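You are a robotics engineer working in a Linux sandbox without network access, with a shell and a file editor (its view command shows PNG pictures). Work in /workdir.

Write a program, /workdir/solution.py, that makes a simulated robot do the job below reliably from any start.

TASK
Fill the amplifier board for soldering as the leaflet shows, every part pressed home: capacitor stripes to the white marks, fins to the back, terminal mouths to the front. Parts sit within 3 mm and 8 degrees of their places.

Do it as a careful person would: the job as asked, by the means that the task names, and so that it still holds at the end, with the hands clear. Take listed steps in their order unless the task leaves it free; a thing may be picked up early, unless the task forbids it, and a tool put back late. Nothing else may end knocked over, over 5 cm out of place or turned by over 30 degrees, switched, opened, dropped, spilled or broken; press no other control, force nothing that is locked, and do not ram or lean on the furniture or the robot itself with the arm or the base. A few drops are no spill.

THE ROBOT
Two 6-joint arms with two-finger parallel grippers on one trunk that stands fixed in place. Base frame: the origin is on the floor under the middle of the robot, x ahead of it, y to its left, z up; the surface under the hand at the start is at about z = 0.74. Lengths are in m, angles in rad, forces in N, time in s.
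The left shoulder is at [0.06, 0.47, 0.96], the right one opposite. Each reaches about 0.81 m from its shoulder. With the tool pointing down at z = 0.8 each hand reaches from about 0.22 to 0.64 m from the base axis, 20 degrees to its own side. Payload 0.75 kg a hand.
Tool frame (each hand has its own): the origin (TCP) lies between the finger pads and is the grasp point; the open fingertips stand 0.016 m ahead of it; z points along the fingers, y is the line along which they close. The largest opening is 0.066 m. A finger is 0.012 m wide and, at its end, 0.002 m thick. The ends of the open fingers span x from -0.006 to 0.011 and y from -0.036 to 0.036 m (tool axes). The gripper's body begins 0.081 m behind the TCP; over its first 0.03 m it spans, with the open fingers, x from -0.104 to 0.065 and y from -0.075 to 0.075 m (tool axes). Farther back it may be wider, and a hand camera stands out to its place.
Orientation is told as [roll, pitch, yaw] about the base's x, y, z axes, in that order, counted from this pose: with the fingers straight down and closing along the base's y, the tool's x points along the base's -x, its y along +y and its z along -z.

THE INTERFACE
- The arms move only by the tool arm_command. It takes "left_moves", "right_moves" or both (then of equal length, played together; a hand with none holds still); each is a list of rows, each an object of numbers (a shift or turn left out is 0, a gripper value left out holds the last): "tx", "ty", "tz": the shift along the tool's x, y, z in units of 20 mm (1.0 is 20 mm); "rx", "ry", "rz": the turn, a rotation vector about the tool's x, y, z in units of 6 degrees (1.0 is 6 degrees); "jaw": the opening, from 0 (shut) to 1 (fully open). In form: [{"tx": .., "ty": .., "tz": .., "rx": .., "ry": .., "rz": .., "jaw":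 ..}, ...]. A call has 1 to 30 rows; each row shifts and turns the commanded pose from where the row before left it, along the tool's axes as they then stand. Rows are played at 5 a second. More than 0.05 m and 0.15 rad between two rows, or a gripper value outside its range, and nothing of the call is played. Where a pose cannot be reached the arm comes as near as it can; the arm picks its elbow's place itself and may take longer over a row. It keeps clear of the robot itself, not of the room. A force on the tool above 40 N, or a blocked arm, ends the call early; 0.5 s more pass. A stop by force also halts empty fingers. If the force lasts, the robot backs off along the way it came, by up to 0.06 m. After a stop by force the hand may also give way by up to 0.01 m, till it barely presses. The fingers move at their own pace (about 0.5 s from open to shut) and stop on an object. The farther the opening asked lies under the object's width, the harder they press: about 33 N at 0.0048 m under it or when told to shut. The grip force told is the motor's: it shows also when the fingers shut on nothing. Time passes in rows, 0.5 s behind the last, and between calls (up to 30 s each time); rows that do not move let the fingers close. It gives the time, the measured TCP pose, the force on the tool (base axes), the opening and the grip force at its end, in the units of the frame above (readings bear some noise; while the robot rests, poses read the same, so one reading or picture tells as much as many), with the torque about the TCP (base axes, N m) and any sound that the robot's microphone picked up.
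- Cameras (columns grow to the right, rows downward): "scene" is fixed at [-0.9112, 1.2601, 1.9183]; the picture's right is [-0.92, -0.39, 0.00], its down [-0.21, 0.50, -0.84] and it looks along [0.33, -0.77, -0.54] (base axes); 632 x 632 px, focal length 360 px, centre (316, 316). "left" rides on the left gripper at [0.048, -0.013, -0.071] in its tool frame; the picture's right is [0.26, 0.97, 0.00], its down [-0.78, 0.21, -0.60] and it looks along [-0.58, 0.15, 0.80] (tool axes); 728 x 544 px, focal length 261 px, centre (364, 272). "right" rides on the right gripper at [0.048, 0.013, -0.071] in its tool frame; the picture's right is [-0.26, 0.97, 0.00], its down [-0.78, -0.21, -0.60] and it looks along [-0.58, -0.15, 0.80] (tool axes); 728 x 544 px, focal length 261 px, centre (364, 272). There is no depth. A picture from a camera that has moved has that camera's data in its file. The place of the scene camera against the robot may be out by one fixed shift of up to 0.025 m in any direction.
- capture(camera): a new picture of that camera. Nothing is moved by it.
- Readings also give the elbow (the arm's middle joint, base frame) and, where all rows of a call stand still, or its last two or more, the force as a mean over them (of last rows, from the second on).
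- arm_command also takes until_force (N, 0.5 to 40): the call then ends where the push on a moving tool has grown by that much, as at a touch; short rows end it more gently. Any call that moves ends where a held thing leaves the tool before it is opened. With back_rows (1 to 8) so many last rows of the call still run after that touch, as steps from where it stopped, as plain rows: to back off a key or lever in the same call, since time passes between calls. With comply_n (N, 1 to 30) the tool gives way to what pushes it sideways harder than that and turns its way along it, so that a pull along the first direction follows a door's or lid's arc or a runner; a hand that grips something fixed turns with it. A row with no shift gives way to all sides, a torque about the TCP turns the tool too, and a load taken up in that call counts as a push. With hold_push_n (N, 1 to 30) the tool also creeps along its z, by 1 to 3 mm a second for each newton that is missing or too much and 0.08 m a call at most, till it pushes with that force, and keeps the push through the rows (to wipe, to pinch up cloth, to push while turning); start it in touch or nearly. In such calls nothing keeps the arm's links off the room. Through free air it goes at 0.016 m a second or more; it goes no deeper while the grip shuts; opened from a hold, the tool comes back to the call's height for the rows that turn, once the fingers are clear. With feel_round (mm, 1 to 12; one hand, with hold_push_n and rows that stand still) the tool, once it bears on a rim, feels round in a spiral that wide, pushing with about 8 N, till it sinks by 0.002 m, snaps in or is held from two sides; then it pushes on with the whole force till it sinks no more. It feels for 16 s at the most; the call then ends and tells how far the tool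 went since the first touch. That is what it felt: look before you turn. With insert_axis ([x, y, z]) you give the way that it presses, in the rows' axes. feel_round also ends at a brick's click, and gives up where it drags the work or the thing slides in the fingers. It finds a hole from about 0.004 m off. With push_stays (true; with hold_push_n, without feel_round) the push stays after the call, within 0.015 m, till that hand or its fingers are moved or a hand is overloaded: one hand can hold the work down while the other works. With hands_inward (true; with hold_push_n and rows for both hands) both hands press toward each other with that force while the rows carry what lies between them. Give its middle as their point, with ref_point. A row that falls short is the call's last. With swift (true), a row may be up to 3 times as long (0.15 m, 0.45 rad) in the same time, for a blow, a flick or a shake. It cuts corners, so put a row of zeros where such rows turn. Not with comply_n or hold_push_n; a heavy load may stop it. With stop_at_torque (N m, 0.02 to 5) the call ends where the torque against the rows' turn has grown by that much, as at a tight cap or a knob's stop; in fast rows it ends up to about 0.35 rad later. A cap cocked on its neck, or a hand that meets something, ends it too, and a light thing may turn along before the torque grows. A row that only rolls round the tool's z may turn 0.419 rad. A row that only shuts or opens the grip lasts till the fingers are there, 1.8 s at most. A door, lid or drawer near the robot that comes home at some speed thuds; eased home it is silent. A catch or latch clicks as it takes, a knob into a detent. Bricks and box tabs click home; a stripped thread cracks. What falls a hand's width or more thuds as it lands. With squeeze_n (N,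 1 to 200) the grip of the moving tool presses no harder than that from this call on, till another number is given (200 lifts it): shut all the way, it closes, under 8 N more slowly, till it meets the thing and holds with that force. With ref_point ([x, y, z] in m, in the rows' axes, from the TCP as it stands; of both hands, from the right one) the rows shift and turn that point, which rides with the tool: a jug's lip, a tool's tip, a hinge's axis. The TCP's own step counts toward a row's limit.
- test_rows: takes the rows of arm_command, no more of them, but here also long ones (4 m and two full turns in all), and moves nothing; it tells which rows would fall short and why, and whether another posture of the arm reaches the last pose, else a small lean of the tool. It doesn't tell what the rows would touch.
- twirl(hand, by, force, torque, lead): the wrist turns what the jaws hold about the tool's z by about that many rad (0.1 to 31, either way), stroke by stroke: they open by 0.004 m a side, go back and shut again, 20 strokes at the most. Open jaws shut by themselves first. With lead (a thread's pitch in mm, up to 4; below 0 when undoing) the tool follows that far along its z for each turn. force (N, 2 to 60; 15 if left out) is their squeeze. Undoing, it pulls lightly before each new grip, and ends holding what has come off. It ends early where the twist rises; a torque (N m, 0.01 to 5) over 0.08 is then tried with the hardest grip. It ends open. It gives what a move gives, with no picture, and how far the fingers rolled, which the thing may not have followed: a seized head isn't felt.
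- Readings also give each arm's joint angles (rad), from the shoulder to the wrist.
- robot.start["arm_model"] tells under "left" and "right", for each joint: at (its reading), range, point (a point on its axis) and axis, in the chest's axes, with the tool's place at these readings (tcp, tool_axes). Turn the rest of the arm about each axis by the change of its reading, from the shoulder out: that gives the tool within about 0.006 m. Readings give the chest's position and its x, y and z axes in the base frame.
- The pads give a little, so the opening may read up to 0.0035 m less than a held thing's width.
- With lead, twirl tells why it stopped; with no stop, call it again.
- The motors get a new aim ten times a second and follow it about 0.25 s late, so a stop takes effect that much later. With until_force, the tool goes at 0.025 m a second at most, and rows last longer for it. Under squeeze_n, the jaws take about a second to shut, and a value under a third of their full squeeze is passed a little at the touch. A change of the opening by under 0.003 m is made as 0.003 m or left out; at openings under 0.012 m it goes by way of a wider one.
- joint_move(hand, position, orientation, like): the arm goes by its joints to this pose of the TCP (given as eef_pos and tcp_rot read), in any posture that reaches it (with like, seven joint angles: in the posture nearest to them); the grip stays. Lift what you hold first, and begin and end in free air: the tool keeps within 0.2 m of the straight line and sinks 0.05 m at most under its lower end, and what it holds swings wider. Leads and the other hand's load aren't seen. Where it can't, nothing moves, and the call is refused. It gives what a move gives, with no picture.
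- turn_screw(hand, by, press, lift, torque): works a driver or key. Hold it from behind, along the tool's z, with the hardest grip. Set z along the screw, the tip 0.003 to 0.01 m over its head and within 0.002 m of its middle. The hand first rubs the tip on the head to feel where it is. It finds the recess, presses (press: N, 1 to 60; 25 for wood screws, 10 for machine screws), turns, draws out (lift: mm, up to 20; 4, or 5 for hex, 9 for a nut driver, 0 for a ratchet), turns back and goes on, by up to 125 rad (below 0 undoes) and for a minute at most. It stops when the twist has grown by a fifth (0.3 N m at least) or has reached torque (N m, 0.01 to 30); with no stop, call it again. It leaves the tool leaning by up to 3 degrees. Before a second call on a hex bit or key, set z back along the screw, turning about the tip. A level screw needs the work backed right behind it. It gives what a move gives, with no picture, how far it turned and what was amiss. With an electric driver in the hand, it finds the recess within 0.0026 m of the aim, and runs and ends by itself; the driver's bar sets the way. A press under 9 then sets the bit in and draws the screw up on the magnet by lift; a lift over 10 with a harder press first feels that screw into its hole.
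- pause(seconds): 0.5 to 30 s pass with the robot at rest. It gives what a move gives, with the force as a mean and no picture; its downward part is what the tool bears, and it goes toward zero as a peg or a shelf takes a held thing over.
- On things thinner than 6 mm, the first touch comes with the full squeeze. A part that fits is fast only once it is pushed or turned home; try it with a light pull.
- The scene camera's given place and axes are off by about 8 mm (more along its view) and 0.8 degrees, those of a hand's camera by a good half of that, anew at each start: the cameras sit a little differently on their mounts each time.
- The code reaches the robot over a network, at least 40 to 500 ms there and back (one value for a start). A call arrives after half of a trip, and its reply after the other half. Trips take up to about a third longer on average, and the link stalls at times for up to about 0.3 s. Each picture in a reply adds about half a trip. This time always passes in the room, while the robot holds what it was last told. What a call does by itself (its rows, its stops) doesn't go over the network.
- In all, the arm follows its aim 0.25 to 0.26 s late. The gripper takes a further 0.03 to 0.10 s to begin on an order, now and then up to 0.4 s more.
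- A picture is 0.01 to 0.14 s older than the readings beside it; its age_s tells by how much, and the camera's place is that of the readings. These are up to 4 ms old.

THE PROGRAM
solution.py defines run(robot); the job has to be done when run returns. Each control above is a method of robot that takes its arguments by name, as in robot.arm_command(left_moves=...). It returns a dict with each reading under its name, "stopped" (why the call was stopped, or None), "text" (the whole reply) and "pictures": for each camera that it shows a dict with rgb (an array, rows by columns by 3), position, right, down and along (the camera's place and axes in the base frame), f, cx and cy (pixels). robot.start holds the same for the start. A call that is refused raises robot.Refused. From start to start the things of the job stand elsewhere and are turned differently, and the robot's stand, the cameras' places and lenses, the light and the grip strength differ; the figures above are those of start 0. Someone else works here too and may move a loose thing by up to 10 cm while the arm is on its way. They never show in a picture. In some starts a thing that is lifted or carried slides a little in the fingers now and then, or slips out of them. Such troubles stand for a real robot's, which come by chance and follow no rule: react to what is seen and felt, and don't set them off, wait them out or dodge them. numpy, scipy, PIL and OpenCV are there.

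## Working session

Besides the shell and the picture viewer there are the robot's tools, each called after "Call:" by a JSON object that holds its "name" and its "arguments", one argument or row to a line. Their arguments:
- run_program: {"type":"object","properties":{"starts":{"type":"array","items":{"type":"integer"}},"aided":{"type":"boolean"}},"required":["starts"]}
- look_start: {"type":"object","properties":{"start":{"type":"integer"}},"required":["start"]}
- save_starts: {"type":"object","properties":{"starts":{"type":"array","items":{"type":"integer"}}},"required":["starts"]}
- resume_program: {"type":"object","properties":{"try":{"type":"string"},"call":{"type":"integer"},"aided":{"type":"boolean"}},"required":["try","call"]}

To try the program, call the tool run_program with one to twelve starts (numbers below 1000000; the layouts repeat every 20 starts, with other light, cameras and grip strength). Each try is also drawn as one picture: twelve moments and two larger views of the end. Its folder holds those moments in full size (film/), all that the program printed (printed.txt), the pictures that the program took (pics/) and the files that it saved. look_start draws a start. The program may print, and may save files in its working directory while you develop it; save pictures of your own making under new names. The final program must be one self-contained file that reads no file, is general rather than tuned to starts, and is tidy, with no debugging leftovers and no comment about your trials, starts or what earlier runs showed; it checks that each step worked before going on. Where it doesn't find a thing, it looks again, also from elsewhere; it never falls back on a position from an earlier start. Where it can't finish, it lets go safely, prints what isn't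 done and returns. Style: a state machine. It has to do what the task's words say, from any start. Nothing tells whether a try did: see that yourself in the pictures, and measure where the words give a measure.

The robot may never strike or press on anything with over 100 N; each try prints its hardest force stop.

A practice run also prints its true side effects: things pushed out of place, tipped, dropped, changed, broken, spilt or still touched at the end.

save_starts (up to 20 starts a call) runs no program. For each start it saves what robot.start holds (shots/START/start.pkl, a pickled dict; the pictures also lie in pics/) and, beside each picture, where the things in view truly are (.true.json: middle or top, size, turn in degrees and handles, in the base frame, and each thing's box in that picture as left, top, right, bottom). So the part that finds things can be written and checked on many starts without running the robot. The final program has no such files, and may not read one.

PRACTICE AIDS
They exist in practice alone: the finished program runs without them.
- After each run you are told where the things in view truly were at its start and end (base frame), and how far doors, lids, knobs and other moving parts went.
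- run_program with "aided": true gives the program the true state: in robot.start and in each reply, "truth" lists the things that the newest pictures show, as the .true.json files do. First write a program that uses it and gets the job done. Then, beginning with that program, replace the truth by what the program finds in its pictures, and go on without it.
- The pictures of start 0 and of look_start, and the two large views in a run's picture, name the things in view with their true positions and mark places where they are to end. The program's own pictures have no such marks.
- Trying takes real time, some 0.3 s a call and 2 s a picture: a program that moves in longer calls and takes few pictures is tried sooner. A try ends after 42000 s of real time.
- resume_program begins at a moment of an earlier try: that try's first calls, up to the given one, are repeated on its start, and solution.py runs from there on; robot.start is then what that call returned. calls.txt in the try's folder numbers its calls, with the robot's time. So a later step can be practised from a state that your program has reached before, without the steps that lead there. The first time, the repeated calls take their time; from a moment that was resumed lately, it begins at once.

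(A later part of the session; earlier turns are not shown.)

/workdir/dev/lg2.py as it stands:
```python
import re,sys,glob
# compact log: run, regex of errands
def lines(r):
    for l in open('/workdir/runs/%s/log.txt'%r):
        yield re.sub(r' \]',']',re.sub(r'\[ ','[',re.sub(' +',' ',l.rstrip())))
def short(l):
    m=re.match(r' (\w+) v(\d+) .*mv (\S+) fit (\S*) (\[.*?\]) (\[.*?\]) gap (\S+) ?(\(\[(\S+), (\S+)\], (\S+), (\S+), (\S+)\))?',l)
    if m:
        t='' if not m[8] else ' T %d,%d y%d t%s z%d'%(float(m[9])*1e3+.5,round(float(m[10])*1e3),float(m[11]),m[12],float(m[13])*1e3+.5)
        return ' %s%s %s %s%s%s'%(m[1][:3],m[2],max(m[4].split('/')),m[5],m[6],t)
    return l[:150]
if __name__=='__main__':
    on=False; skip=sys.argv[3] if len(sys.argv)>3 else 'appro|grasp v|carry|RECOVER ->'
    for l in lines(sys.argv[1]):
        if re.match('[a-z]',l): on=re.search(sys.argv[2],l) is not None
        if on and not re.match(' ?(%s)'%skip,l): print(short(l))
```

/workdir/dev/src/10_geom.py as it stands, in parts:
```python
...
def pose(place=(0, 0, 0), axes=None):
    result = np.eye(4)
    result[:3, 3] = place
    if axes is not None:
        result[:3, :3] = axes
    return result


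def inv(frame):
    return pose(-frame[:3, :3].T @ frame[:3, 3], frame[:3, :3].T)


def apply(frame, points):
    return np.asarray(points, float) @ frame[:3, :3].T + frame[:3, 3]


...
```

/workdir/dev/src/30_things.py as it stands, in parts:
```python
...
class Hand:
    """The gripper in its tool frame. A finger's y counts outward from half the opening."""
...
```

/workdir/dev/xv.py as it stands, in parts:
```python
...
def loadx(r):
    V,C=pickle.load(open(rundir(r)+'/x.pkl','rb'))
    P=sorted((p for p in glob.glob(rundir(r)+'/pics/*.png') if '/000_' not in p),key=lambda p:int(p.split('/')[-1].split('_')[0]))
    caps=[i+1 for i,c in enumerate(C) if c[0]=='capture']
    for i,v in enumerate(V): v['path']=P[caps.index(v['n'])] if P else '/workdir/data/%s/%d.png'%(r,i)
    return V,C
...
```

Call:
{"name": "run_program", "arguments": {
  "starts": [220,221,222,223,224,225,226,227],
  "aided": true
}}

```text
start 220: the program ran to its end; ended at 2452 s after 1615 calls; force stops 10, the hardest at 48 N; side effects: none; picture: runs/028_start220/film.png
truly, at the start (base frame, m): big capacitor middle [0.64, 0.21, 0.782], turned -90.0 degrees; big capacitor middle [0.64, 0.35, 0.782], turned 90.0 degrees; medium capacitor middle [0.565, 0.21, 0.777], turned -90.0 degrees; medium capacitor middle [0.64, -0.35, 0.777], turned -90.0 degrees; slim capacitor middle [0.49, 0.28, 0.773], turned 90.0 degrees; slim capacitor middle [0.49, -0.35, 0.773], turned -90.0 degrees; cement resistor middle [0.49, 0.21, 0.774], turned -90.0 degrees; cement resistor middle [0.565, 0.28, 0.774], turned -90.0 degrees; cement resistor middle [0.49, -0.28, 0.774], turned -90.0 degrees; copper coil middle [0.565, 0.35, 0.772], turned -90.0 degrees; copper coil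 middle [0.565, -0.21, 0.772], turned -90.0 degrees; finned transistor middle [0.645, 0.28, 0.777], turned -90.0 degrees; finned transistor middle [0.645, -0.21, 0.777], turned -90.0 degrees; speaker relay middle [0.64, -0.28, 0.774], turned 90.0 degrees; bridge rectifier middle [0.49, 0.35, 0.772], turned -90.0 degrees; terminal block middle [0.49, -0.21, 0.771], turned -90.0 degrees
truly, at the end (base frame, m): big capacitor middle [0.64, 0.21, 0.782], turned -90.0 degrees; big capacitor middle [0.64, 0.35, 0.782], turned 90.0 degrees; medium capacitor middle [0.529, 0.02, 0.805], turned -91.0 degrees; medium capacitor middle [0.565, -0.205, 0.777], turned 92.0 degrees; slim capacitor middle [0.572, 0.063, 0.801], turned -91.0 degrees; slim capacitor middle [0.528, -0.014, 0.801], turned -91.0 degrees; cement resistor middle [0.571, -0.002, 0.802], turned -91.0 degrees; cement resistor middle [0.572, 0.029, 0.802], turned -91.0 degrees; cement resistor middle [0.571, -0.033, 0.802], turned -91.0 degrees; cement resistor middle [0.57, -0.064, 0.802], turned -91.0 degrees; copper coil middle [0.528, -0.045, 0.799], turned -91.0 degrees; copper coil middle [0.57, -0.108, 0.8], turned -91.0 degrees; finned transistor middle [0.616, -0.064, 0.805], turned -91.0 degrees; finned transistor middle [0.617, -0.02, 0.804], turned -91.0 degrees; speaker relay middle [0.613, -0.112, 0.801], turned -91.0 degrees; bridge rectifier middle [0.542, 0.237, 0.762], turned -90.0 degrees
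carry: the rectifier has left the fingers
carry: the resistor has left the fingers
carry: the medium capacitor has left the fingers
set_down: the arm was stopped
set_down: the arm was stopped
set_down: the arm was stopped
set_down: the arm was stopped
set_down: the arm was stopped
set_down: the arm was stopped
set_down: the arm was stopped
set_down: the arm was stopped
set_down: the arm was stopped
set_down: the arm was stopped
carry: the transistor has left the fingers
carry: the transistor has left the fingers
Not pressed home: rectifier, medium capacitor, big capacitor, big capacitor.
calls 1615 time 3183

start 221: the program ran to its end; ended at 2444 s after 1608 calls; force stops 10, the hardest at 47 N; side effects: none; picture: runs/028_start221/film.png
truly, at the start (base frame, m): big capacitor middle [0.64, 0.21, 0.782], turned -90.0 degrees; big capacitor middle [0.64, 0.35, 0.782], turned 90.0 degrees; medium capacitor middle [0.565, 0.21, 0.777], turned -90.0 degrees; medium capacitor middle [0.64, -0.35, 0.777], turned -90.0 degrees; slim capacitor middle [0.49, 0.28, 0.773], turned 90.0 degrees; cement resistor middle [0.49, 0.21, 0.774], turned -90.0 degrees; cement resistor middle [0.565, 0.28, 0.774], turned -90.0 degrees; cement resistor middle [0.49, -0.28, 0.774], turned -90.0 degrees; copper coil middle [0.565, 0.35, 0.772], turned -90.0 degrees; copper coil middle [0.565, -0.21, 0.772], turned -90.0 degrees; finned transistor middle [0.645, 0.28, 0.777], turned -90.0 degrees; finned transistor middle [0.645, -0.21, 0.777], turned -90.0 degrees; speaker relay middle [0.64, -0.28, 0.774], turned 90.0 degrees; bridge rectifier middle [0.49, 0.35, 0.772], turned -90.0 degrees; terminal block middle [0.49, -0.21, 0.771], turned -90.0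 degrees; terminal block middle [0.565, -0.28, 0.771], turned 90.0 degrees
truly, at the end (base frame, m): big capacitor middle [0.615, 0.066, 0.81], turned -90.0 degrees; big capacitor middle [0.424, 0.133, 0.767], turned 88.0 degrees; medium capacitor middle [0.528, 0.018, 0.805], turned -90.0 degrees; medium capacitor middle [0.614, 0.022, 0.805], turned -90.0 degrees; slim capacitor middle [0.572, 0.061, 0.801], turned -90.0 degrees; slim capacitor middle [0.528, -0.015, 0.801], turned -90.0 degrees; cement resistor middle [0.571, -0.003, 0.802], turned -90.0 degrees; cement resistor middle [0.571, 0.028, 0.802], turned -90.0 degrees; cement resistor middle [0.571, -0.035, 0.802], turned -90.0 degrees; cement resistor middle [0.571, -0.066, 0.802], turned -90.0 degrees; copper coil middle [0.528, -0.046, 0.8], turned -90.0 degrees; copper coil middle [0.571, -0.109, 0.799], turned -90.0 degrees; finned transistor middle [0.617, -0.065, 0.805], turned -90.0 degrees; finned transistor middle [0.618, -0.021, 0.805], turned -90.0 degrees; speaker relay middle [0.613, -0.113, 0.801], turned -90.0 degrees; bridge rectifier middle [0.572, 0.11, 0.799], turned -90.0 degrees
carry: the resistor has left the fingers
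carry: the slim capacitor has left the fingers
carry: the medium capacitor has left the fingers
carry: the transistor has left the fingers
carry: the big capacitor has left the fingers
set_down: the arm was stopped
set_down: the arm was stopped
set_down: the arm was stopped
set_down: the arm was stopped
set_down: the arm was stopped
set_down: the arm was stopped
set_down: the arm was stopped
set_down: the arm was stopped
set_down: the arm was stopped
set_down: the arm was stopped
Not pressed home: big capacitor.
calls 1608 time 3289

start 222: the program ran to its end; ended at 3185 s after 2479 calls; force stops 1, the hardest at 40 N; side effects: none; picture: runs/028_start222/film.png
truly, at the start (base frame, m): big capacitor middle [0.64, 0.21, 0.782], turned -90.0 degrees; big capacitor middle [0.64, 0.35, 0.782], turned 90.0 degrees; medium capacitor middle [0.565, 0.21, 0.777], turned -90.0 degrees; medium capacitor middle [0.64, -0.35, 0.777], turned -90.0 degrees; slim capacitor middle [0.49, 0.28, 0.773], turned 90.0 degrees; cement resistor middle [0.49, 0.21, 0.774], turned -90.0 degrees; cement resistor middle [0.565, 0.28, 0.774], turned -90.0 degrees; cement resistor middle [0.49, -0.28, 0.774], turned -90.0 degrees; cement resistor middle [0.565, -0.35, 0.774], turned -90.0 degrees; copper coil middle [0.565, 0.35, 0.772], turned -90.0 degrees; copper coil middle [0.565, -0.21, 0.772], turned -90.0 degrees; finned transistor middle [0.645, 0.28, 0.777], turned -90.0 degrees; finned transistor middle [0.645, -0.21, 0.777], turned -90.0 degrees; speaker relay middle [0.64, -0.28, 0.774], turned 90.0 degrees; bridge rectifier middle [0.49, 0.35, 0.772], turned -90.0 degrees; terminal block middle [0.49, -0.21, 0.771], turned -90.0 degrees
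truly, at the end (base frame, m): big capacitor middle [0.641, 0.208, 0.782], turned -90.0 degrees; big capacitor middle [0.641, 0.348, 0.782], turned 90.0 degrees; medium capacitor middle [0.613, 0.023, 0.805], turned -91.0 degrees; finned transistor middle [0.616, -0.02, 0.805], turned -91.0 degrees; finned transistor middle [0.615, -0.064, 0.805], turned -91.0 degrees; speaker relay middle [0.611, -0.112, 0.801], turned -91.0 degrees; bridge rectifier middle [0.544, 0.239, 0.762], turned -90.0 degrees; terminal block middle [0.526, -0.081, 0.798], turned -91.0 degrees; terminal block middle [0.525, -0.116, 0.798], turned -91.0 degrees; cartridge fuse middle [0.516, 0.088, 0.797], turned 89.0 degrees; cartridge fuse middle [0.528, 0.063, 0.801], turned 89.0 degrees
insert: the arm was stopped
set_down: the fuse doesn't go into its slot
set_down: the fuse doesn't go into its slot
set_down: the fuse doesn't go into its slot
set_down: the fuse doesn't go into its slot
carry: the fuse has left the fingers
insert: the fuse doesn't go in
insert: the fuse doesn't go in
carry: the terminal block has left the fingers
carry: the rectifier has left the fingers
carry: the coil has left the fingers
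carry: the transistor has left the fingers
Not pressed home: fuse, rectifier, big capacitor, big capacitor.
calls 2479 time 4931

start 223: the program ran to its end; ended at 2959 s after 1812 calls; force stops 1, the hardest at 40 N; side effects: none; picture: runs/028_start223/film.png
truly, at the start (base frame, m): big capacitor middle [0.64, 0.21, 0.782], turned -90.0 degrees; big capacitor middle [0.64, 0.35, 0.782], turned 90.0 degrees; medium capacitor middle [0.565, 0.21, 0.777], turned -90.0 degrees; slim capacitor middle [0.49, 0.28, 0.773], turned 90.0 degrees; slim capacitor middle [0.49, -0.35, 0.773], turned -90.0 degrees; cement resistor middle [0.49, 0.21, 0.774], turned -90.0 degrees; cement resistor middle [0.565, 0.28, 0.774], turned -90.0 degrees; copper coil middle [0.565, 0.35, 0.772], turned -90.0 degrees; copper coil middle [0.565, -0.21, 0.772], turned -90.0 degrees; finned transistor middle [0.645, 0.28, 0.777], turned -90.0 degrees; finned transistor middle [0.645, -0.21, 0.777], turned -90.0 degrees; speaker relay middle [0.64, -0.28, 0.774], turned 90.0 degrees; bridge rectifier middle [0.49, 0.35, 0.772], turned -90.0 degrees; terminal block middle [0.49, -0.21, 0.771], turned -90.0 degrees; terminal block middle [0.565, -0.28, 0.771], turned 90.0 degrees; cartridge fuse middle [0.459, 0.045, 0.764], turned -90.0 degrees
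truly, at the end (base frame, m): big capacitor middle [0.49, 0.206, 0.782], turned -89.0 degrees; big capacitor middle [0.615, 0.069, 0.81], turned -90.0 degrees; medium capacitor middle [0.614, 0.026, 0.805], turned -90.0 degrees; slim capacitor middle [0.572, 0.066, 0.801], turned -90.0 degrees; slim capacitor middle [0.528, -0.011, 0.801], turned -90.0 degrees; cement resistor middle [0.571, 0.001, 0.802], turned -90.0 degrees; cement resistor middle [0.571, 0.032, 0.802], turned -90.0 degrees; cement resistor middle [0.571, -0.062, 0.802], turned -90.0 degrees; cement resistor middle [0.571, -0.03, 0.802], turned -90.0 degrees; copper coil middle [0.528, -0.042, 0.799], turned -90.0 degrees; copper coil middle [0.57, -0.104, 0.8], turned 90.0 degrees; finned transistor middle [0.617, -0.061, 0.805], turned -90.0 degrees; finned transistor middle [0.617, -0.017, 0.805], turned -90.0 degrees; speaker relay middle [0.613, -0.109, 0.801], turned -90.0 degrees; terminal block middle [0.527, -0.078, 0.798], turned -90.0 degrees; terminal block middle [0.527, -0.113, 0.798], turned -90.0 degrees
carry: the terminal block is held so that the hand has no room at its seat
carry: the coil has left the fingers
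carry: the resistor has left the fingers
grasp: the fingers don't get down to the resistor
set_down: the resistor is held so that the hand has no room at its seat
set_down: the arm was stopped
set_down: the resistor is held so that the hand has no room at its seat
carry: the slim capacitor has left the fingers
insert: the arm was stopped
carry: the transistor has left the fingers
carry: the big capacitor has left the fingers
Not pressed home: big capacitor.
calls 1812 time 3757

start 224: the program ran to its end; ended at 2017 s after 1436 calls; force stops 2, the hardest at 47 N; side effects: none; picture: runs/028_start224/film.png
truly, at the start (base frame, m): big capacitor middle [0.64, 0.21, 0.782], turned -90.0 degrees; big capacitor middle [0.64, 0.35, 0.782], turned 90.0 degrees; medium capacitor middle [0.565, 0.21, 0.777], turned -90.0 degrees; medium capacitor middle [0.64, -0.35, 0.777], turned -90.0 degrees; slim capacitor middle [0.49, 0.28, 0.773], turned 90.0 degrees; cement resistor middle [0.49, 0.21, 0.774], turned -90.0 degrees; cement resistor middle [0.565, 0.28, 0.774], turned -90.0 degrees; cement resistor middle [0.49, -0.28, 0.774], turned -90.0 degrees; copper coil middle [0.565, 0.35, 0.772], turned -90.0 degrees; copper coil middle [0.565, -0.21, 0.772], turned -90.0 degrees; finned transistor middle [0.645, 0.28, 0.777], turned -90.0 degrees; finned transistor middle [0.645, -0.21, 0.777], turned -90.0 degrees; speaker relay middle [0.64, -0.28, 0.774], turned 90.0 degrees; bridge rectifier middle [0.49, 0.35, 0.772], turned -90.0 degrees; terminal block middle [0.49, -0.21, 0.771], turned -90.0 degrees; terminal block middle [0.565, -0.28, 0.771], turned 90.0 degrees
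truly, at the end (base frame, m): big capacitor middle [0.616, 0.063, 0.81], turned -90.0 degrees; big capacitor middle [0.617, 0.11, 0.81], turned -90.0 degrees; medium capacitor middle [0.53, 0.016, 0.805], turned -90.0 degrees; medium capacitor middle [0.616, 0.019, 0.805], turned -90.0 degrees; slim capacitor middle [0.573, 0.06, 0.801], turned -90.0 degrees; slim capacitor middle [0.53, -0.017, 0.801], turned -90.0 degrees; cement resistor middle [0.573, 0.026, 0.802], turned 90.0 degrees; cement resistor middle [0.573, -0.005, 0.801], turned -90.0 degrees; cement resistor middle [0.572, -0.037, 0.802], turned -90.0 degrees; cement resistor middle [0.572, -0.068, 0.802], turned -90.0 degrees; copper coil middle [0.529, -0.049, 0.8], turned -90.0 degrees; copper coil middle [0.572, -0.111, 0.799], turned -90.0 degrees; finned transistor middle [0.619, -0.023, 0.805], turned -90.0 degrees; finned transistor middle [0.619, -0.067, 0.805], turned -90.0 degrees; bridge rectifier middle [0.573, 0.108, 0.799], turned -90.0 degrees; terminal block middle [0.529, -0.085, 0.798], turned -90.0 degrees
carry: the resistor has left the fingers
carry: the resistor is held so that the hand has no room at its seat
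carry: the medium capacitor has left the fingers
grasp: the fingers don't get down to the medium capacitor
grasp: the arm was stopped
grasp: the fingers don't get down to the medium capacitor
grasp: the arm was stopped
carry: the transistor has left the fingers
All parts are pressed home.
calls 1436 time 2779

start 225: the program ran to its end; ended at 3956 s after 2923 calls; force stops 2, the hardest at 51 N; side effects: none; picture: runs/028_start225/film.png
truly, at the start (base frame, m): big capacitor middle [0.64, 0.21, 0.782], turned -90.0 degrees; big capacitor middle [0.64, 0.35, 0.782], turned 90.0 degrees; medium capacitor middle [0.565, 0.21, 0.777], turned -90.0 degrees; medium capacitor middle [0.64, -0.35, 0.777], turned -90.0 degrees; slim capacitor middle [0.49, 0.28, 0.773], turned 90.0 degrees; cement resistor middle [0.49, 0.21, 0.774], turned -90.0 degrees; cement resistor middle [0.565, 0.28, 0.774], turned -90.0 degrees; cement resistor middle [0.49, -0.28, 0.774], turned -90.0 degrees; copper coil middle [0.565, 0.35, 0.772], turned -90.0 degrees; copper coil middle [0.565, -0.21, 0.772], turned -90.0 degrees; finned transistor middle [0.645, 0.28, 0.777], turned -90.0 degrees; finned transistor middle [0.645, -0.21, 0.777], turned -90.0 degrees; speaker relay middle [0.64, -0.28, 0.774], turned 90.0 degrees; bridge rectifier middle [0.49, 0.35, 0.772], turned -90.0 degrees; terminal block middle [0.49, -0.21, 0.771], turned -90.0 degrees; terminal block middle [0.565, -0.28, 0.771], turned 90.0 degrees
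truly, at the end (base frame, m): big capacitor middle [0.607, 0.072, 0.81], turned -98.0 degrees; big capacitor middle [0.613, 0.119, 0.81], turned -98.0 degrees; medium capacitor middle [0.515, 0.036, 0.804], turned -98.0 degrees; medium capacitor middle [0.601, 0.029, 0.805], turned -98.0 degrees; slim capacitor middle [0.564, 0.074, 0.801], turned -98.0 degrees; slim capacitor middle [0.511, 0.003, 0.801], turned -98.0 degrees; cement resistor middle [0.559, 0.04, 0.802], turned -98.0 degrees; cement resistor middle [0.551, -0.022, 0.802], turned -98.0 degrees; cement resistor middle [0.546, -0.052, 0.802], turned -98.0 degrees; copper coil middle [0.541, -0.095, 0.799], turned -98.0 degrees; finned transistor middle [0.599, -0.014, 0.805], turned -98.0 degrees; finned transistor middle [0.593, -0.057, 0.804], turned -98.0 degrees; speaker relay middle [0.583, -0.104, 0.801], turned -98.0 degrees; bridge rectifier middle [0.57, 0.122, 0.799], turned -98.0 degrees; terminal block middle [0.528, -0.165, 0.758], turned -97.0 degrees; cartridge fuse middle [0.528, 0.131, 0.801], turned -98.0 degrees
carry: the terminal block has left the fingers
grasp: the fingers don't get down to the terminal block
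grasp: the arm was stopped
grasp: the fingers don't get down to the terminal block
grasp: the fingers don't get down to the terminal block
approach: the terminal block isn't where it was
grasp: the fingers don't get down to the terminal block
grasp: the fingers don't get down to the terminal block
grasp: the fingers don't get down to the terminal block
insert: the arm was stopped
carry: the arm was stopped on its way
carry: the arm was stopped on its way
carry: the coil is held so that the hand has no room at its seat
release: the coil isn't seen where it was left
carry: the resistor has left the fingers
insert: the resistor doesn't go in
carry: the resistor is held so that the hand has no room at its seat
insert: the arm was stopped
insert: the resistor doesn't go in
set_down: the arm was stopped
grasp: the resistor is held so that the hand has no room at its seat
insert: the resistor doesn't go in
carry: the resistor has left the fingers
grasp: the fingers don't hold the resistor as planned
grasp: the fingers don't hold the resistor as planned
approach: the resistor isn't where it was
carry: the big capacitor has left the fingers
Not pressed home: terminal block, terminal block, coil, resistor.
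calls 2923 time 5440

start 226: the program ran to its end; ended at 3145 s after 1853 calls; force stops 0; side effects: none; picture: runs/028_start226/film.png
truly, at the start (base frame, m): big capacitor middle [0.64, 0.21, 0.782], turned -90.0 degrees; big capacitor middle [0.64, 0.35, 0.782], turned 90.0 degrees; medium capacitor middle [0.565, 0.21, 0.777], turned -90.0 degrees; medium capacitor middle [0.64, -0.35, 0.777], turned -90.0 degrees; slim capacitor middle [0.49, 0.28, 0.773], turned 90.0 degrees; cement resistor middle [0.49, 0.21, 0.774], turned -90.0 degrees; cement resistor middle [0.565, 0.28, 0.774], turned -90.0 degrees; cement resistor middle [0.49, -0.28, 0.774], turned -90.0 degrees; cement resistor middle [0.565, -0.35, 0.774], turned -90.0 degrees; copper coil middle [0.565, 0.35, 0.772], turned -90.0 degrees; copper coil middle [0.565, -0.21, 0.772], turned -90.0 degrees; finned transistor middle [0.645, 0.28, 0.777], turned -90.0 degrees; finned transistor middle [0.645, -0.21, 0.777], turned -90.0 degrees; speaker relay middle [0.64, -0.28, 0.774], turned 90.0 degrees; bridge rectifier middle [0.49, 0.35, 0.772], turned -90.0 degrees; terminal block middle [0.49, -0.21, 0.771], turned -90.0 degrees
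truly, at the end (base frame, m): big capacitor middle [0.614, 0.068, 0.81], turned -90.0 degrees; big capacitor middle [0.614, 0.115, 0.81], turned -90.0 degrees; medium capacitor middle [0.614, 0.025, 0.805], turned -90.0 degrees; medium capacitor middle [0.528, 0.02, 0.805], turned -90.0 degrees; slim capacitor middle [0.575, 0.066, 0.799], turned -124.0 degrees; slim capacitor middle [0.528, -0.013, 0.8], turned -90.0 degrees; cement resistor middle [0.571, 0.0, 0.802], turned -90.0 degrees; cement resistor middle [0.571, 0.031, 0.802], turned -90.0 degrees; cement resistor middle [0.571, -0.032, 0.802], turned -90.0 degrees; cement resistor middle [0.57, -0.063, 0.802], turned -90.0 degrees; copper coil middle [0.528, -0.044, 0.8], turned -90.0 degrees; copper coil middle [0.57, -0.105, 0.799], turned -90.0 degrees; finned transistor middle [0.617, -0.018, 0.805], turned -90.0 degrees; finned transistor middle [0.617, -0.062, 0.804], turned -90.0 degrees; bridge rectifier middle [0.571, 0.113, 0.799], turned -90.0 degrees; terminal block middle [0.527, -0.079, 0.798], turned -90.0 degrees
insert: the terminal block is held so that the hand has no room at its seat
carry: the rectifier has left the fingers
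carry: the slim capacitor has left the fingers
examine: it isn't clear which way round the slim capacitor stands
release: the slim capacitor isn't seen where it was left
search: the arm was stopped on its way
recover: the arm was stopped as it rose
carry: the transistor has left the fingers
carry: the big capacitor has left the fingers
approach: the big capacitor isn't where it was
approach: the big capacitor isn't where it was
Not pressed home: slim capacitor.
calls 1853 time 4081

start 227: the program ran to its end; ended at 4859 s after 3229 calls; force stops 0; side effects: none; picture: runs/028_start227/film.png
truly, at the start (base frame, m): big capacitor middle [0.64, 0.21, 0.782], turned -90.0 degrees; big capacitor middle [0.64, 0.35, 0.782], turned 90.0 degrees; medium capacitor middle [0.565, 0.21, 0.777], turned -90.0 degrees; medium capacitor middle [0.64, -0.35, 0.777], turned -90.0 degrees; slim capacitor middle [0.49, 0.28, 0.773], turned 90.0 degrees; slim capacitor middle [0.49, -0.35, 0.773], turned -90.0 degrees; cement resistor middle [0.49, 0.21, 0.774], turned -90.0 degrees; cement resistor middle [0.565, 0.28, 0.774], turned -90.0 degrees; copper coil middle [0.565, 0.35, 0.772], turned -90.0 degrees; copper coil middle [0.565, -0.21, 0.772], turned -90.0 degrees; finned transistor middle [0.645, 0.28, 0.777], turned -90.0 degrees; finned transistor middle [0.645, -0.21, 0.777], turned -90.0 degrees; speaker relay middle [0.64, -0.28, 0.774], turned 90.0 degrees; bridge rectifier middle [0.49, 0.35, 0.772], turned -90.0 degrees; terminal block middle [0.49, -0.21, 0.771], turned -90.0 degrees; terminal block middle [0.565, -0.28, 0.771], turned 90.0 degrees
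truly, at the end (base frame, m): big capacitor middle [0.643, 0.209, 0.782], turned -90.0 degrees; big capacitor middle [0.643, 0.349, 0.782], turned 90.0 degrees; medium capacitor middle [0.536, 0.033, 0.805], turned -92.0 degrees; slim capacitor middle [0.581, 0.075, 0.801], turned -92.0 degrees; slim capacitor middle [0.535, 0.0, 0.801], turned -92.0 degrees; cement resistor middle [0.58, 0.042, 0.802], turned -92.0 degrees; cement resistor middle [0.579, 0.01, 0.802], turned -92.0 degrees; cement resistor middle [0.577, -0.052, 0.802], turned -92.0 degrees; cement resistor middle [0.578, -0.021, 0.802], turned -92.0 degrees; copper coil middle [0.569, 0.329, 0.774], turned -132.0 degrees; copper coil middle [0.575, -0.095, 0.799], turned -92.0 degrees; finned transistor middle [0.649, 0.279, 0.777], turned -90.0 degrees; bridge rectifier middle [0.583, 0.123, 0.799], turned -92.0 degrees; terminal block middle [0.533, -0.07, 0.801], turned -92.0 degrees; terminal block middle [0.532, -0.102, 0.798], turned -92.0 degrees; cartridge fuse middle [0.521, 0.105, 0.797], turned -93.0 degrees
carry: the fuse has left the fingers
search: the arm was stopped on its way
insert: the arm was stopped
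recover: the arm was stopped as it rose
insert: the coil is held so that the hand has no room at its seat
insert: the coil isn't seen between the fingers
release: the coil isn't seen where it was left
insert: the coil isn't seen between the fingers
release: the coil isn't seen where it was left
insert: the hand can't be brought down where it is wanted
release: the coil isn't seen where it was left
grasp: the fingers don't get down to the resistor
insert: the medium capacitor is held so that the hand has no room at its seat
grasp: the fingers don't get down to the medium capacitor
grasp: the medium capacitor is held so that the hand has no room at its seat
carry: the medium capacitor has left the fingers
grasp: the fingers don't get down to the medium capacitor
insert: the medium capacitor isn't seen between the fingers
release: the medium capacitor isn't seen where it was left
set_down: the medium capacitor is held so that the hand has no room at its seat
grasp: the medium capacitor is held so that the hand has no room at its seat
set_down: the medium capacitor is held so that the hand has no room at its seat
release: the medium capacitor isn't seen where it was left
grasp: the fingers don't get down to the medium capacitor
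Not pressed home: fuse, coil, medium capacitor, transistor, transistor, big capacitor, big capacitor.
calls 3229 time 6704
```

```bash
cd /workdir/dev && grep -h -E "DROP|find|FALLEN|TROUBLE|^stock" ../runs/028_start220/log.txt | cut -c1-170 | sed -E 's/^(stock [0-9]+ [0-9]+).*/\1/; s/ +/ /g' | uniq -w 40 -c; ./py lg2.py 028_start220 'medium.*FALLEN' 'xx' | tail -n +1 | cut -c1-200 | sed -n 1,24p
```

```text
      1 stock 20 59
      1  DROP rectifier row 4 of 8 at [ 7.7 172.4 89.3]
      1  find rectifier [-30. 240. 8.] v75-80 (array([-25.8, 235.4, 7.5]), 120, '0.43') ([0.542, 0.238], -90.0, 119, 0.752)
      1 stock 20 368
      1 stock 20 397
      1 stock 20 426
      1 stock 20 455
      1  DROP resistor row 0 of 12 at [-40.1 176.8 88.4]
      1  find resistor [-75. 210. 33.] v160-165 (array([-74.9, 211.2, 25.5]), 1, '0.61') ([0.49, 0.211], -90.0, 0, 0.758)
      1 resistor [ 0. -3.] [-74.7 211.2] left FALLEN h-90 l0 s1 / h-90 l-0 s0 -> [-75. 205.] call 582 t 1343
      1  DROP medium capacitor row 0 of 16 at [ 86.5 -317.9 105.7]
      1  find medium capacitor [ 40. -350. 13.] v222-227 (array([ 45.7, -349. , 15.4]), 117, '0.52') ([0.614, -0.35], -90.0, 118, 0.75)
      1 medium capacitor [43. 23.] [ 59.7 -351.2] right FALLEN h-9 l57 s-1 / h-160 l-60 s0 -> [ -75. -255.] call 1030 t 2282
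     10  TROUBLE SET_DOWN the arm was stopped call 1052
      1  find medium capacitor [-125. -125. 8.] v261-266 (array([-129. , -127. , 8.7]), 90, '0.55') ([0.439, -0.127], -91.0, 90, 0.751)
      1 medium capacitor [-43. 18.] [-113.2 -127.4] right FALLEN h179 l-30 s3 / h10 l60 s-0 -> [ 0. -205.] call 1212 t 2539
      1  DROP transistor row 1 of 15 at [-114.4 38.3 99.7]
      1  find transistor [-125. 50. 13.] v297-302 (array([-121.9, 45.1, 11.7]), 91, '0.50') ([0.44, 0.048], -108.0, 90, 0.752)
      1 transistor [ 41. -20.] [-135.4 54.8] left FALLEN h-107 l-2 s-1 / h-180 l-42 s-0 bed -> [ -0. 320.9] call 1399 t 2835
      1 transistor [ 41. -20.] [ -7.9 319.9] left FALLEN h-90 l-30 s0 / h0 l60 s0 -> [-156.2 -40. ] call 1445 t 2906
      1  DROP transistor row 0 of 9 at [-113.5 -36.1 76. ]
      1  find transistor [-150. -40. 18.] v331-336 (array([-147.8, -42.9, 15.7]), 1, '0.50') ([0.414, -0.042], -92.0, 0, 0.745)
      1 transistor [ 41. -64.] [-155.5 -42.6] right FALLEN h88 l0 s-1 / h90 l0 s-0 -> [-156.2 -40. ] call 1558 t 3079
medium capacitor [43. 23.] [59.7 -351.2] right FALLEN h-9 l57 s-1 / h-160 l-60 s0 -> [-75. -255.] call 1030 t 2282
 app228 0.58 [-0.3 -0. 0.4][-0.5 -0.6 -0.2] T 614,-350 y-90 t118 z750
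 gra229 0.74 [-0.9 0. 1.][4.2 -0.7 -1.3] T 615,-349 y-92 t118 z795
 car230 0.74 [0.1 0. -0.1][0. 0.1 -0.1] T 491,-255 y89 t0 z804
 set231 0.73 [0.1 0. -0.1][-0. 0. 0.] T 490,-254 y89 t1 z777
 land [0.1 0.7 6.5] calls 2 0.7
 ! 1052 ['stopped in row 3 (right hand): the force on the tool passed its limit at 43 N (the readings are from after the stop); the commanded pose is 
 TROUBLE SET_DOWN the arm was stopped call 1052
 RECOVER -> CARRY 1054 home 13
 car232 0.74 [0. 0. -0.][0. 0.1 -0.] T 491,-254 y89 t1 z802
 set233 0.73 [0.1 0. -0.1][-0. 0.1 -0.] T 491,-255 y89 t1 z777
 land [-0.3 -0.8 6.3] calls 13 4.2/2.0/0.9
 ! 1072 ['stopped in row 3 (right hand): the force on the tool passed its limit at 42 N (the readings are from after the stop); the commanded pose is 
 TROUBLE SET_DOWN the arm was stopped call 1072
 RECOVER -> CARRY 1074 home 13
 car234 0.73 [0. 0. -0.][0. 0. -0.1] T 491,-254 y89 t0 z800
 set235 0.72 [0. 0. -0.][-0. -0. -0.1] T 489,-252 y89 t0 z776
 land [-0.4 -1.9 7.1] calls 4 1.9
 ! 1083 ['stopped in row 4 (right hand): the force on the tool passed its limit at 45 N (the readings are from after the stop); the commanded pose is 
 TROUBLE SET_DOWN the arm was stopped call 1083
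 RECOVER -> CARRY 1085 home 13
 car236 0.75 [-0. -0. 0.][0.1 -0. -0.1] T 488,-254 y90 t0 z800
 set237 0.71 [0. -0. -0.][0. -0. -0.] T 490,-253 y89 t0 z777
 land [0.6 0.2 7.1] calls 7 0.9/0.6
```

```bash
cd /workdir/dev && grep -m1 "! 1052" ../runs/028_start220/log.txt | cut -c1-600; grep -h -B6 -m1 "stopped in row" ../runs/028_start221/log.txt | sed -E 's/ +/ /g' | cut -c1-170; cat off.py | head -40; cat > q.py <<'EOF'
from off import *
for r,ns in (('028_start220',(1052,1072,1083)),('028_start221',None)):
    V,C=loadx(r)
    ns=ns or [i+1 for i,c in enumerate(C) if c[2].get('stopped')][:3]
    for n in ns:
        k,kw,rep=C[n-1]; h='left' if 'left_moves' in kw else 'right'
        print(n,rep[h+'_eef_pos'],rep[h+'_ft_force'],rep[h+'_moment'],'before',C[n-2][2][h+'_ft_force'],C[n-2][2][h+'_moment'],rep[h+'_joint angles'])
EOF
./py q.py
```

```text
     ! 1052 ['stopped in row 3 (right hand): the force on the tool passed its limit at 43 N (the readings are from after the stop); the commanded pose is now the measured one']
big capacitor [ 43. 113.] [ 27.4 191.4] left FALLEN h171 l2 s17 / h150 l-60 s-0 -> [-75. 280.] call 1449 t 3062
 appro v278 0.67/0.74 mv 0.4 fit 0.54/0.45 [0.1 0.1 0. ] [-0.3 -0.2 -0.6] gap 43.6 ([0.608, 0.191], -85.0, 63, 0.746)
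 grasp v279 0.66/0.73 mv 0.7 fit 0.57/0.57 [ 1. -0.1 0.7] [-0.6 0.5 0.5] gap 28.4 ([0.614, 0.189], -85.0, 61, 0.8)
 carry v280 0.66/0.74 mv 0.9 fit 0.58/0.59 [ 0.1 -0.1 0. ] [ 0.2 0.1 -0. ] gap 28.4 ([0.483, 0.281], -88.0, 1, 0.806)
 set_d v281 0.70/0.74 mv 1.0 fit 0.59/0.61 [ 0. -0. -0.] [ 0. 0. -0.] gap 28.4 ([0.485, 0.281], -89.0, 1, 0.774)
 land [-0.3 1. 4.9] calls 5 1.1
 ! 1474 ['stopped in row 3 (left hand): the force on the tool passed its limit at 45 N (the readings are from after the stop); the commanded pose is now the measured one'
from xv import *
class Fx:
    def __init__(s,shape,frame): s.shape,s.frame,s.rough,s.lost=shape,frame,frame,False
WORLD=Fx(None,np.eye(4))
def scene_of(d):
    sc=Scene.__new__(Scene); sc.tray,sc.board=Fx(Tray,d['tray']),Fx(Board,d['board']); sc.parts=[]; sc.held=None
    for n,F,h in d['parts']:
        p=Part(KINDS[n],WORLD,F,SURE); sc.parts.append(p)
        if h: sc.held=p
    return sc
def view_of(d):
    v=mkview(d); mask=np.zeros(v.free.shape,np.uint8)
    for f in Hand.fingers(d['gap']): cv2.fillConvexPoly(mask,cv2.convexHull(np.clip(v.project(apply(d['tool'],f))[0],-3000,3000).astype(np.int32)),1)
    v.free=cv2.dilate(mask,np.ones((7,7),np.uint8))==0
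    return v
def truth_of(d,kind,P):
    k=kind.name.split()[-1]; T=[t for t in d['truth'] or [] if k in t['name'] and (k!='capacitor' or kind.name in t['name'])]
    return min(T,key=lambda t:np.linalg.norm(t['centre']-P)) if T else None
def tilt(F): return np.degrees(np.arccos(np.clip(F[2,2],-1,1)))
1052 [0.4833, -0.2599, 0.7864] [-5.7, -2.8, 12.1] [-0.46, 1.97, 0.09] before [-6.0, -3.9, 14.7] [-0.6, 2.1, 0.3] [0.576, 0.616, 0.0, 2.255, -2.759, 0.822, -0.077]
1072 [0.4833, -0.2629, 0.7862] [-1.4, 0.3, 2.6] [0.0, 0.31, -0.18] before [-4.8, -3.0, 9.5] [-0.34, 1.37, 0.18] [0.574, 0.616, 0.0, 2.257, -2.745, 0.822, -0.072]
1083 [0.4826, -0.2625, 0.7868] [-5.2, -1.9, 10.1] [-0.37, 1.69, 0.09] before [-6.9, -4.9, 15.0] [-0.53, 2.03, 0.38] [0.578, 0.616, 0.0, 2.26, -2.744, 0.831, -0.072]
1474 [0.4641, 0.2637, 0.7763] [-1.8, 0.2, 7.3] [0.74, 1.05, 0.21] before [-14.6, 4.2, 31.4] [2.74, 4.1, 0.69] [0.396, 0.602, 0.0, 2.314, 2.899, 0.798, 0.105]
1493 [0.4643, 0.2632, 0.7772] [-2.1, 1.1, 6.4] [0.83, 1.04, 0.04] before [-4.4, 1.5, 10.4] [0.85, 1.3, 0.17] [0.394, 0.602, 0.0, 2.314, 2.892, 0.805, 0.106]
1508 [0.4649, 0.262, 0.7774] [-1.6, 0.2, 6.6] [0.66, 0.94, 0.21] before [-11.1, 7.7, 27.9] [1.99, 3.89, -0.36] [0.394, 0.604, 0.0, 2.311, 2.887, 0.806, 0.105]
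```

```bash
cd /workdir/dev && cat > q.py <<'EOF'
from off import *
for r,vi,ns in (('028_start220',231,(1050,1051,1052)),('028_start221',281,(1472,1473,1474))):
    V,C=loadx(r); v=V[vi]; h=v['hand']; n0=v['n']
    while h+'_eef_pos' not in C[n0-1][2]: n0-=1
    p0=np.array(C[n0-1][2][h+'_eef_pos'])
    for n in ns:
        rep=C[n-1][2]; T=pose(np.array(rep[h+'_eef_pos'])-p0)@v['tool']; P=apply(inv(v['tray'])@T,Hand.BODY); i=P[:,2].argmin()
        F,M=np.array(rep[h+'_ft_force']),np.array(rep[h+'_moment'])
        # contact on bench plane
        z=0.74-T[2,3]; r0=np.cross(F,M)/(F@F); c=r0+F*(z-r0[2])/F[2]
        print(n,'lowest',P[i]*1e3,Hand.BODY[i]*1e3,'F',F,'contact tool',T[:3,:3].T@c*1e3)
EOF
./py q.py
```

```text
1050 lowest [-225.5837 -268.2703   -7.8348] [-105.  -29.  -98.] F [-0.5 -1.6  2.1] contact tool [-51.3656 -13.333   11.5986]
1051 lowest [-225.7799 -267.4693  -13.2348] [-105.  -29.  -98.] F [-6.  -3.9 14.7] contact tool [-101.8029   -7.7686  -88.8545]
1052 lowest [-225.0718 -265.973   -12.1348] [-105.  -29.  -98.] F [-5.7 -2.8 12.1] contact tool [-109.9496   -9.1997 -101.1582]
1472 lowest [-190.8503  378.2571  -10.0682] [-105.  -29.  -98.] F [-3.3  0.6  3.5] contact tool [-90.3633  -3.5832 -67.297 ]
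1473 lowest [-190.3512  378.4593   -9.8682] [-105.  -29.  -98.] F [-14.6   4.2  31.4] contact tool [-107.4323  -15.8839  -94.5453]
1474 lowest [-189.9485  377.8613   -9.0682] [-105.  -29.  -98.] F [-1.8  0.2  7.3] contact tool [-123.4769  -23.1599 -118.9825]
```

```bash
cd /workdir/dev && sed -n '/^class Box/,/^class View/p' src/20_edges.py | grep -v '^$' | cut -c1-170 | grep -n -E "^class|def |self\.height|self\.low|self\.radius" ; sed -n '/^def unhidden/,/^class/p' src/20_edges.py; ls *.py | tr '\n' ' '
```

```text
1:class Box:
3:    def __init__(self, low, high):
4:        self.low, self.high = np.minimum(low, high) * MM, np.maximum(low, high) * MM
5:        self.height = self.high[2]
6:        self.corners = np.array(list(product(*zip(self.low, self.high))))
7:    def distance(self, points):
8:        beyond = np.maximum(self.low - points, points - self.high)
10:    def hides(self, eye, points, grow):
13:        a, b = (self.low - grow - eye) / ray, (self.high + grow - eye) / ray
16:    def edges(self, eye, kind=ANY, mix=(1, 1, 1), creases=True, pitch=1.5 * MM):
17:        rows, corner = [np.empty((0, 13))], (self.low, self.high)
21:                start = self.low.copy()
32:class Rod:
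34:    def __init__(self, radius, bottom, top, x=0.0, y=0.0):
35:        self.radius, self.bottom, self.top, self.axis = radius * MM, bottom * MM, top * MM, np.array([x, y, 0.0]) * MM
36:        self.height = self.top
37:    def distance(self, points):
38:        beyond = np.c_[np.hypot(*(points - self.axis)[:, :2].T) - self.radius, np.maximum(self.bottom - points[:, 2], points[:, 2] - self.top)]
40:    def hides(self, eye, points, grow):
43:        root = b * b - a * (start[:2] @ start[:2] - max(self.radius + grow, 0) ** 2)
49:    def edges(self, eye, kind=ANY, mix=(1, 1, 1), creases=True, pitch=1.5 * MM):
52:        half = np.arccos(min(1.0, self.radius / np.linalg.norm(toward[:2])))
57:            foot = self.axis + self.radius * outward
62:                rows.append(arc(centre, self.radius, kind, mix, far, pitch))
64:                    rows.append(arc(centre, self.radius, ANY, span=near, pitch=pitch))
66:                rim = arc(centre, self.radius, kind, mix, near, pitch)
70:class Roll:
72:    def __init__(self, radius, start, end, height):
74:        self.back, self.height = inv(self.frame), (height + radius) * MM
75:    def distance(self, points):
77:    def hides(self, eye, points, grow):
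79:    def edges(self, eye, **style):
81:def unhidden(eye, points, bodies, grow):
90:class Profiles:
93:    def __init__(self, view, edges, pivot, reach, thin=2.5):
122:    def score(self, steps, blur):
129:    def match(self, step, width):
139:class Fit:
142:    def __init__(self, frame, covariance, count=0, agreement=0.0):
145:def fit_pose(views, outline, prior, covariance, noise=0.6, start=None):
176:def search(profiles, scatter, information, offset, reach, random):
def unhidden(eye, points, bodies, grow):
    """Which points the eye sees past the bodies, which are pairs of a pose and a list of solids."""
    seen = np.ones(len(points), bool)
    for frame, solids in bodies:
        back = inv(frame)
        local_eye, local = apply(back, eye), apply(back, points)
        for solid in solids:
            seen &= ~solid.hides(local_eye, local, grow)
    return seen


class Profiles:
ba1.py ba2.py ba3.py ba4.py cl.py core.py dbg.py dr.py e1.py e2.py e3.py e4.py e5.py e6.py e7.py ed.py em1.py fing.py fing2.py fu1.py fu2.py hm.py hook.py hook_data.py hook_drop.py id1.py keep.py kin.py kk.py lg2.py lib0.py lo.py lv.py mont.py ms1.py off.py pa.py pk.py pl1.py pl2.py pl3.py plot.py pm0.py pv.py q.py rp.py rp1.py rp2.py rs.py rs2.py rs3.py sh1.py sh2.py sm.py st1.py st2.py st3.py st4.py st5.py su.py t1.py t10.py t11.py t12.py t13.py t14.py t15.py t16.py t17.py t2.py t3.py t4.py t5.py t6.py t7.py t8.py t9.py vis0.py wm0.py x1.py x2.py x3.py x4.py x5.py x5lib.py x6.py x7.py x8.py xlib.py xv.py 
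```

```bash
cd /workdir/dev && cat > ev.sh <<'EOF'
#!/bin/bash
grep -h -E "DROP|find|FALLEN|TROUBLE|^stock|LAY_DOWN ->|left the tool" /workdir/runs/$1/log.txt | grep -v "has left the fingers" | sed -E 's/^(stock [0-9]+ [0-9]+).*/\1/; s/ +/ /g; s/array\(//; s/\[ /[/g; s/ t [0-9]+$//; s/(-?[0-9]{2,})\.[0-9]?/\1/g; s/TROUBLE /T /; s/ capacitor| block//; s/ row [0-9]+ of [0-9]+ at//; s/\[[^]]*\] (\[[^]]*\] (left|right) FALLEN)/\1/; s/call //' | cut -c1-150 | uniq -w 30
EOF
chmod +x ev.sh; for s in 221 223 224 226; do echo == $s; ./ev.sh 028_start$s; done
```

```text
== 221
stock 20 59
 DROP resistor [37 -260 103]
 find resistor [40 -300 8.] v106-111 ([38, -343, 6.7]), 90, '0.67') ([0.601, -0.344], 7.0, 90, 0.752)
resistor [26 -344] right FALLEN h5 l-6 s0 / h-90 l-6 s0 bed -> [-0. -342] 653
resistor [0.9 -342] right FALLEN h-90 l-30 s-4 / h90 l60 s-0 -> [0. -205] 678
 DROP slim [-16 -222 100]
 find slim [-45 -265 8.] v145-150 ([-42, -263, 6.3]), 91, '0.52') ([0.523, -0.267], -170, 90, 0.751)
slim [-40 -275] right FALLEN h-81 l31 s-4 / h-70 l-60 s0 -> [-75 -355] 845
 DROP medium [2.6 175 101 ]
 find medium [-0. 215 38] v180-186 ([-0.3, 212, 28]), 0, '0.55') ([0.565, 0.213], -90, 0, 0.758)
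medium [-0.3 212] left FALLEN h-30 l0 s0 / h-30 l-0 s0 -> [0. 230] 1029
 DROP transistor [-86 34 119]
 find transistor [-115 105 13] v217-222 ([-113, 107, 10]), 91, '0.42') ([0.448, 0.108], 75, 90, 0.752)
transistor [-129 111] left FALLEN h-15 l-7 s-0 / h-90 l-6 s0 bed -> [-0. 370] 1164
transistor [1.3 370 ] left FALLEN h-90 l-30 s-1 / h-0 l60 s0 -> [75 255] 1191
 DROP big [38 159 88]
 find big [45 190 18] v271-277 ([45, 191, 21]), 63, '0.49') ([0.608, 0.191], -85, 63, 0.746)
big [27 191] left FALLEN h171 l2 s17 / h150 l-60 s-0 -> [-75 280] 1449
 T SET_DOWN the arm was stopped 1474
 LAY_DOWN -> CHOOSE 1607 home 19
== 223
stock 20 59
 T CARRY the terminal is held so that the hand has no room at its seat 239
 DROP coil [11 -124 112]
 find coil [-5. -170 8.] v88-93 ([-4.6, -170, 9.7]), 97, '0.55') ([0.56, -0.167], 4.0, 97, 0.752)
coil [-5.3 -159] right FALLEN h93 l37 s0 / h180 l-60 s0 -> [-75 -230] 436
 DROP resistor [16 -161 94]
 find resistor [-50 -230 13] v139-144 ([-45, -231, 13]), 122, '0.69') ([0.516, -0.231], -70, 122, 0.752)
resistor [-56 -228] right FALLEN h-38 l-27 s29 / h-90 l6 s0 bed -> [-0. -292] 683
 T GRASP the fingers don't get down to the resistor 697
resistor [-56 -228] right FALLEN h-38 l-17 s29 / h-90 l18 s0 bed -> [-0. -292] 700
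resistor [-57 -229] right FALLEN h-36 l-9 s34 / h-90 l24 s0 bed -> [-0. -292] 706
resistor [-58 -228] right FALLEN h144 l28 s-35 / h90 l-0 s-0 bed -> [-0. -292] 712
 T SET_DOWN the resistor is held so that the hand has no room at its seat 733
 T SET_DOWN the arm was stopped 762
 T SET_DOWN the resistor is held so that the hand has no room at its seat 768
 LAY_DOWN -> CHOOSE 774 home 10
 find resistor [-125 -150 8.] v172-177 None ([0.505, -0.179], 9.0, 90, 0.752)
 find resistor [-115 -155 13] v189-194 None ([0.505, -0.179], 9.0, 90, 0.752)
 find resistor [-105 30 3.] v195-200 None ([0.572, 0.032], -91, 0, 0.785)
 find resistor [-155 -150 -7.] v201-206 None ([0.505, -0.179], 9.0, 90, 0.752)
stock 19 942
 find resistor [-55 -180 8.] v248-253 ([-63 , -178, 6.5]), 91, '0.64') ([0.505, -0.179], 10, 90, 0.752)
resistor [-50 -179] right FALLEN h85 l-6 s-1 / h180 l-6 s0 bed -> [-0. -342] 1000
resistor [1. -342] right FALLEN h-90 l-30 s-2 / h90 l60 s-0 -> [0. -205] 1031
 DROP slim [-50 242 70]
 find slim [-30 290 8.] v283-288 ([-26, 288, 6.1]), 91, '0.54') ([0.54, 0.286], 35, 90, 0.751)
slim [-20 278] left FALLEN h124 l-31 s1 / h80 l60 s-0 -> [0. 355] 1165
 T INSERT the arm was stopped 1348
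 DROP transistor [-29 24 123]
 find transistor [-80 10 13] v342-348 ([-79, 8.9, 11]), 90, '0.47') ([0.488, 0.012], -111, 90, 0.752)
transistor [-66 21] right FALLEN h17 l30 s-0 / h-90 l-60 s0 -> [-75 -355] 1530
 DROP big [44 65 95]
 find big [75 90 53] v382-388 ([70, 86, 54]), 90, '0.51') ([0.635, 0.089], -174, 91, 0.788)
big [68 107 ] left FALLEN h97 l-34 s-15 / h90 l-36 s-0 bed -> [-0. 275] 1715
big [0.4 274] left FALLEN h90 l28 s-15 / h130 l-60 s-0 -> [-75 205] 1739
== 224
stock 20 59
 DROP resistor [-7.1 132 116]
 find resistor [-35 220 8.] v96-102 ([-33, 215, 6.7]), 90, '0.63') ([0.53, 0.218], 7.0, 90, 0.752)
resistor [-41 225] left FALLEN h130 l-12 s-0 / h90 l-12 s-0 bed -> [-0. 368] 520
resistor [0.8 368] left FALLEN h-90 l-30 s-3 / h-90 l60 s0 -> [0. 305] 605
 T CARRY the resistor is held so that the hand has no room at its seat 725
 DROP medium [-2.7 109 99]
 find medium [-20 175 8.] v173-178 ([-20, 173, 9. ]), 90, '0.57') ([0.548, 0.173], -92, 90, 0.75)
medium [-4.4 172] left FALLEN h178 l-36 s9 / h20 l54 s-0 -> [0. 205] 958
medium [-5. 172] left FALLEN h178 l-34 s7 / h20 l54 s-0 -> [0. 205] 964
 T GRASP the fingers don't get down to the medium 978
medium [-4.6 172] left FALLEN h178 l-46 s8 / h20 l42 s-0 -> [0. 205] 981
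 T GRASP the arm was stopped 990
medium [-5.2 172] left FALLEN h-2 l45 s-8 / h-160 l-42 s0 -> [-75 355] 993
 T GRASP the fingers don't get down to the medium 1010
medium [-5.1 172] left FALLEN h178 l-30 s-1 / h10 l60 s-0 -> [0. 205] 1013
 T GRASP the arm was stopped 1023
medium [-4.7 173] left FALLEN h177 l-39 s-3 / h10 l48 s-0 -> [0. 205] 1026
 DROP transistor [-68 31 127]
 find transistor [-195 -60 -7.] v218-223 ([-191, -56, -6.6]), 91, '0.39') ([0.375, -0.059], 47, 90, 0.74)
transistor [-180 -67] left FALLEN h-43 l31 s0 / h180 l-60 s0 -> [-75 355] 1187
== 226
stock 20 59
 T INSERT the terminal is held so that the hand has no room at its seat 182
 DROP rectifier [-19 280 96]
 find rectifier [-45 330 8.] v81-86 ([-45, 330, 2.8]), 90, '0.43') ([0.523, 0.332], -89, 90, 0.752)
rectifier [-35 332] left FALLEN h0 l42 s-0 / h180 l-48 s0 -> [-75 355] 386
 DROP slim [-50 239 78]
 find slim [-30 290 8.] v151-156 ([-26, 288, 6.3]), 91, '0.54') ([0.54, 0.286], 32, 90, 0.751)
slim [-20 278] left FALLEN h122 l-30 s-5 / h-100 l60 s0 -> [0. 255] 819
 T EXAMINE it isn't clear which way round the slim stands 827
slim [-20 278] left FALLEN h122 l-30 s-5 / h-100 l60 s0 -> [0. 255] 834
 T RELEASE the slim isn't seen where it was left 1023
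 find slim [-155 -110 -7.] v213-218 None ([0.575, 0.067], -124, 90, 0.789)
 find slim [-155 75 -7.] v219-224 None 
 T SEARCH the arm was stopped on its way 1106
 T RECOVER the arm was stopped as it rose 1109
stock 19 1140
 find slim [-155 45 -7.] v264-270 None 
 find slim [-155 105 -7.] v271-276 None 
 find slim [-105 -30 3.] v277-282 None 
 DROP transistor [83 -172 101 ]
 find transistor [110 -215 13] v321-327 ([110, -213, 5.5]), 91, '0.46') ([0.672, -0.213], -92, 90, 0.752)
transistor [94 -212] right FALLEN h177 l-29 s0 / h90 l-30 s-0 bed -> [-0. -339] 1448
transistor [1.6 -338] right FALLEN h-90 l-30 s-0 / h-0 l60 s-0 -> [-156 40 ] 1471
 DROP big [23 204 74]
 find big [40 260 18] v361-367 ([37, 258, 20]), 109, '0.45') ([0.599, 0.267], -78, 109, 0.746)
big [17 258 ] left FALLEN h1 l5 s-0 / h-90 l24 s0 bed -> [-0. 375] 1623
 T APPROACH the big isn't where it was 1625
 find big [35 270 18] v380-385 ([37 , 267, 20]), 110, '0.43') ([0.599, 0.279], -32, 109, 0.749)
big [17 267 ] left FALLEN h2 l-2 s-4 / h-90 l18 s0 bed -> [-0. 375] 1663
 T APPROACH the big isn't where it was 1671
 find big [40 280 18] v401-406 ([36, 278, 20]), 110, '0.50') ([0.599, 0.279], -32, 109, 0.749)
big [17 278] left FALLEN h-1 l4 s2 / h-90 l24 s0 bed -> [-0. 375] 1709
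big [-0.7 375] left FALLEN h90 l29 s-1 / h80 l-60 s-0 -> [-75 355] 1738
```

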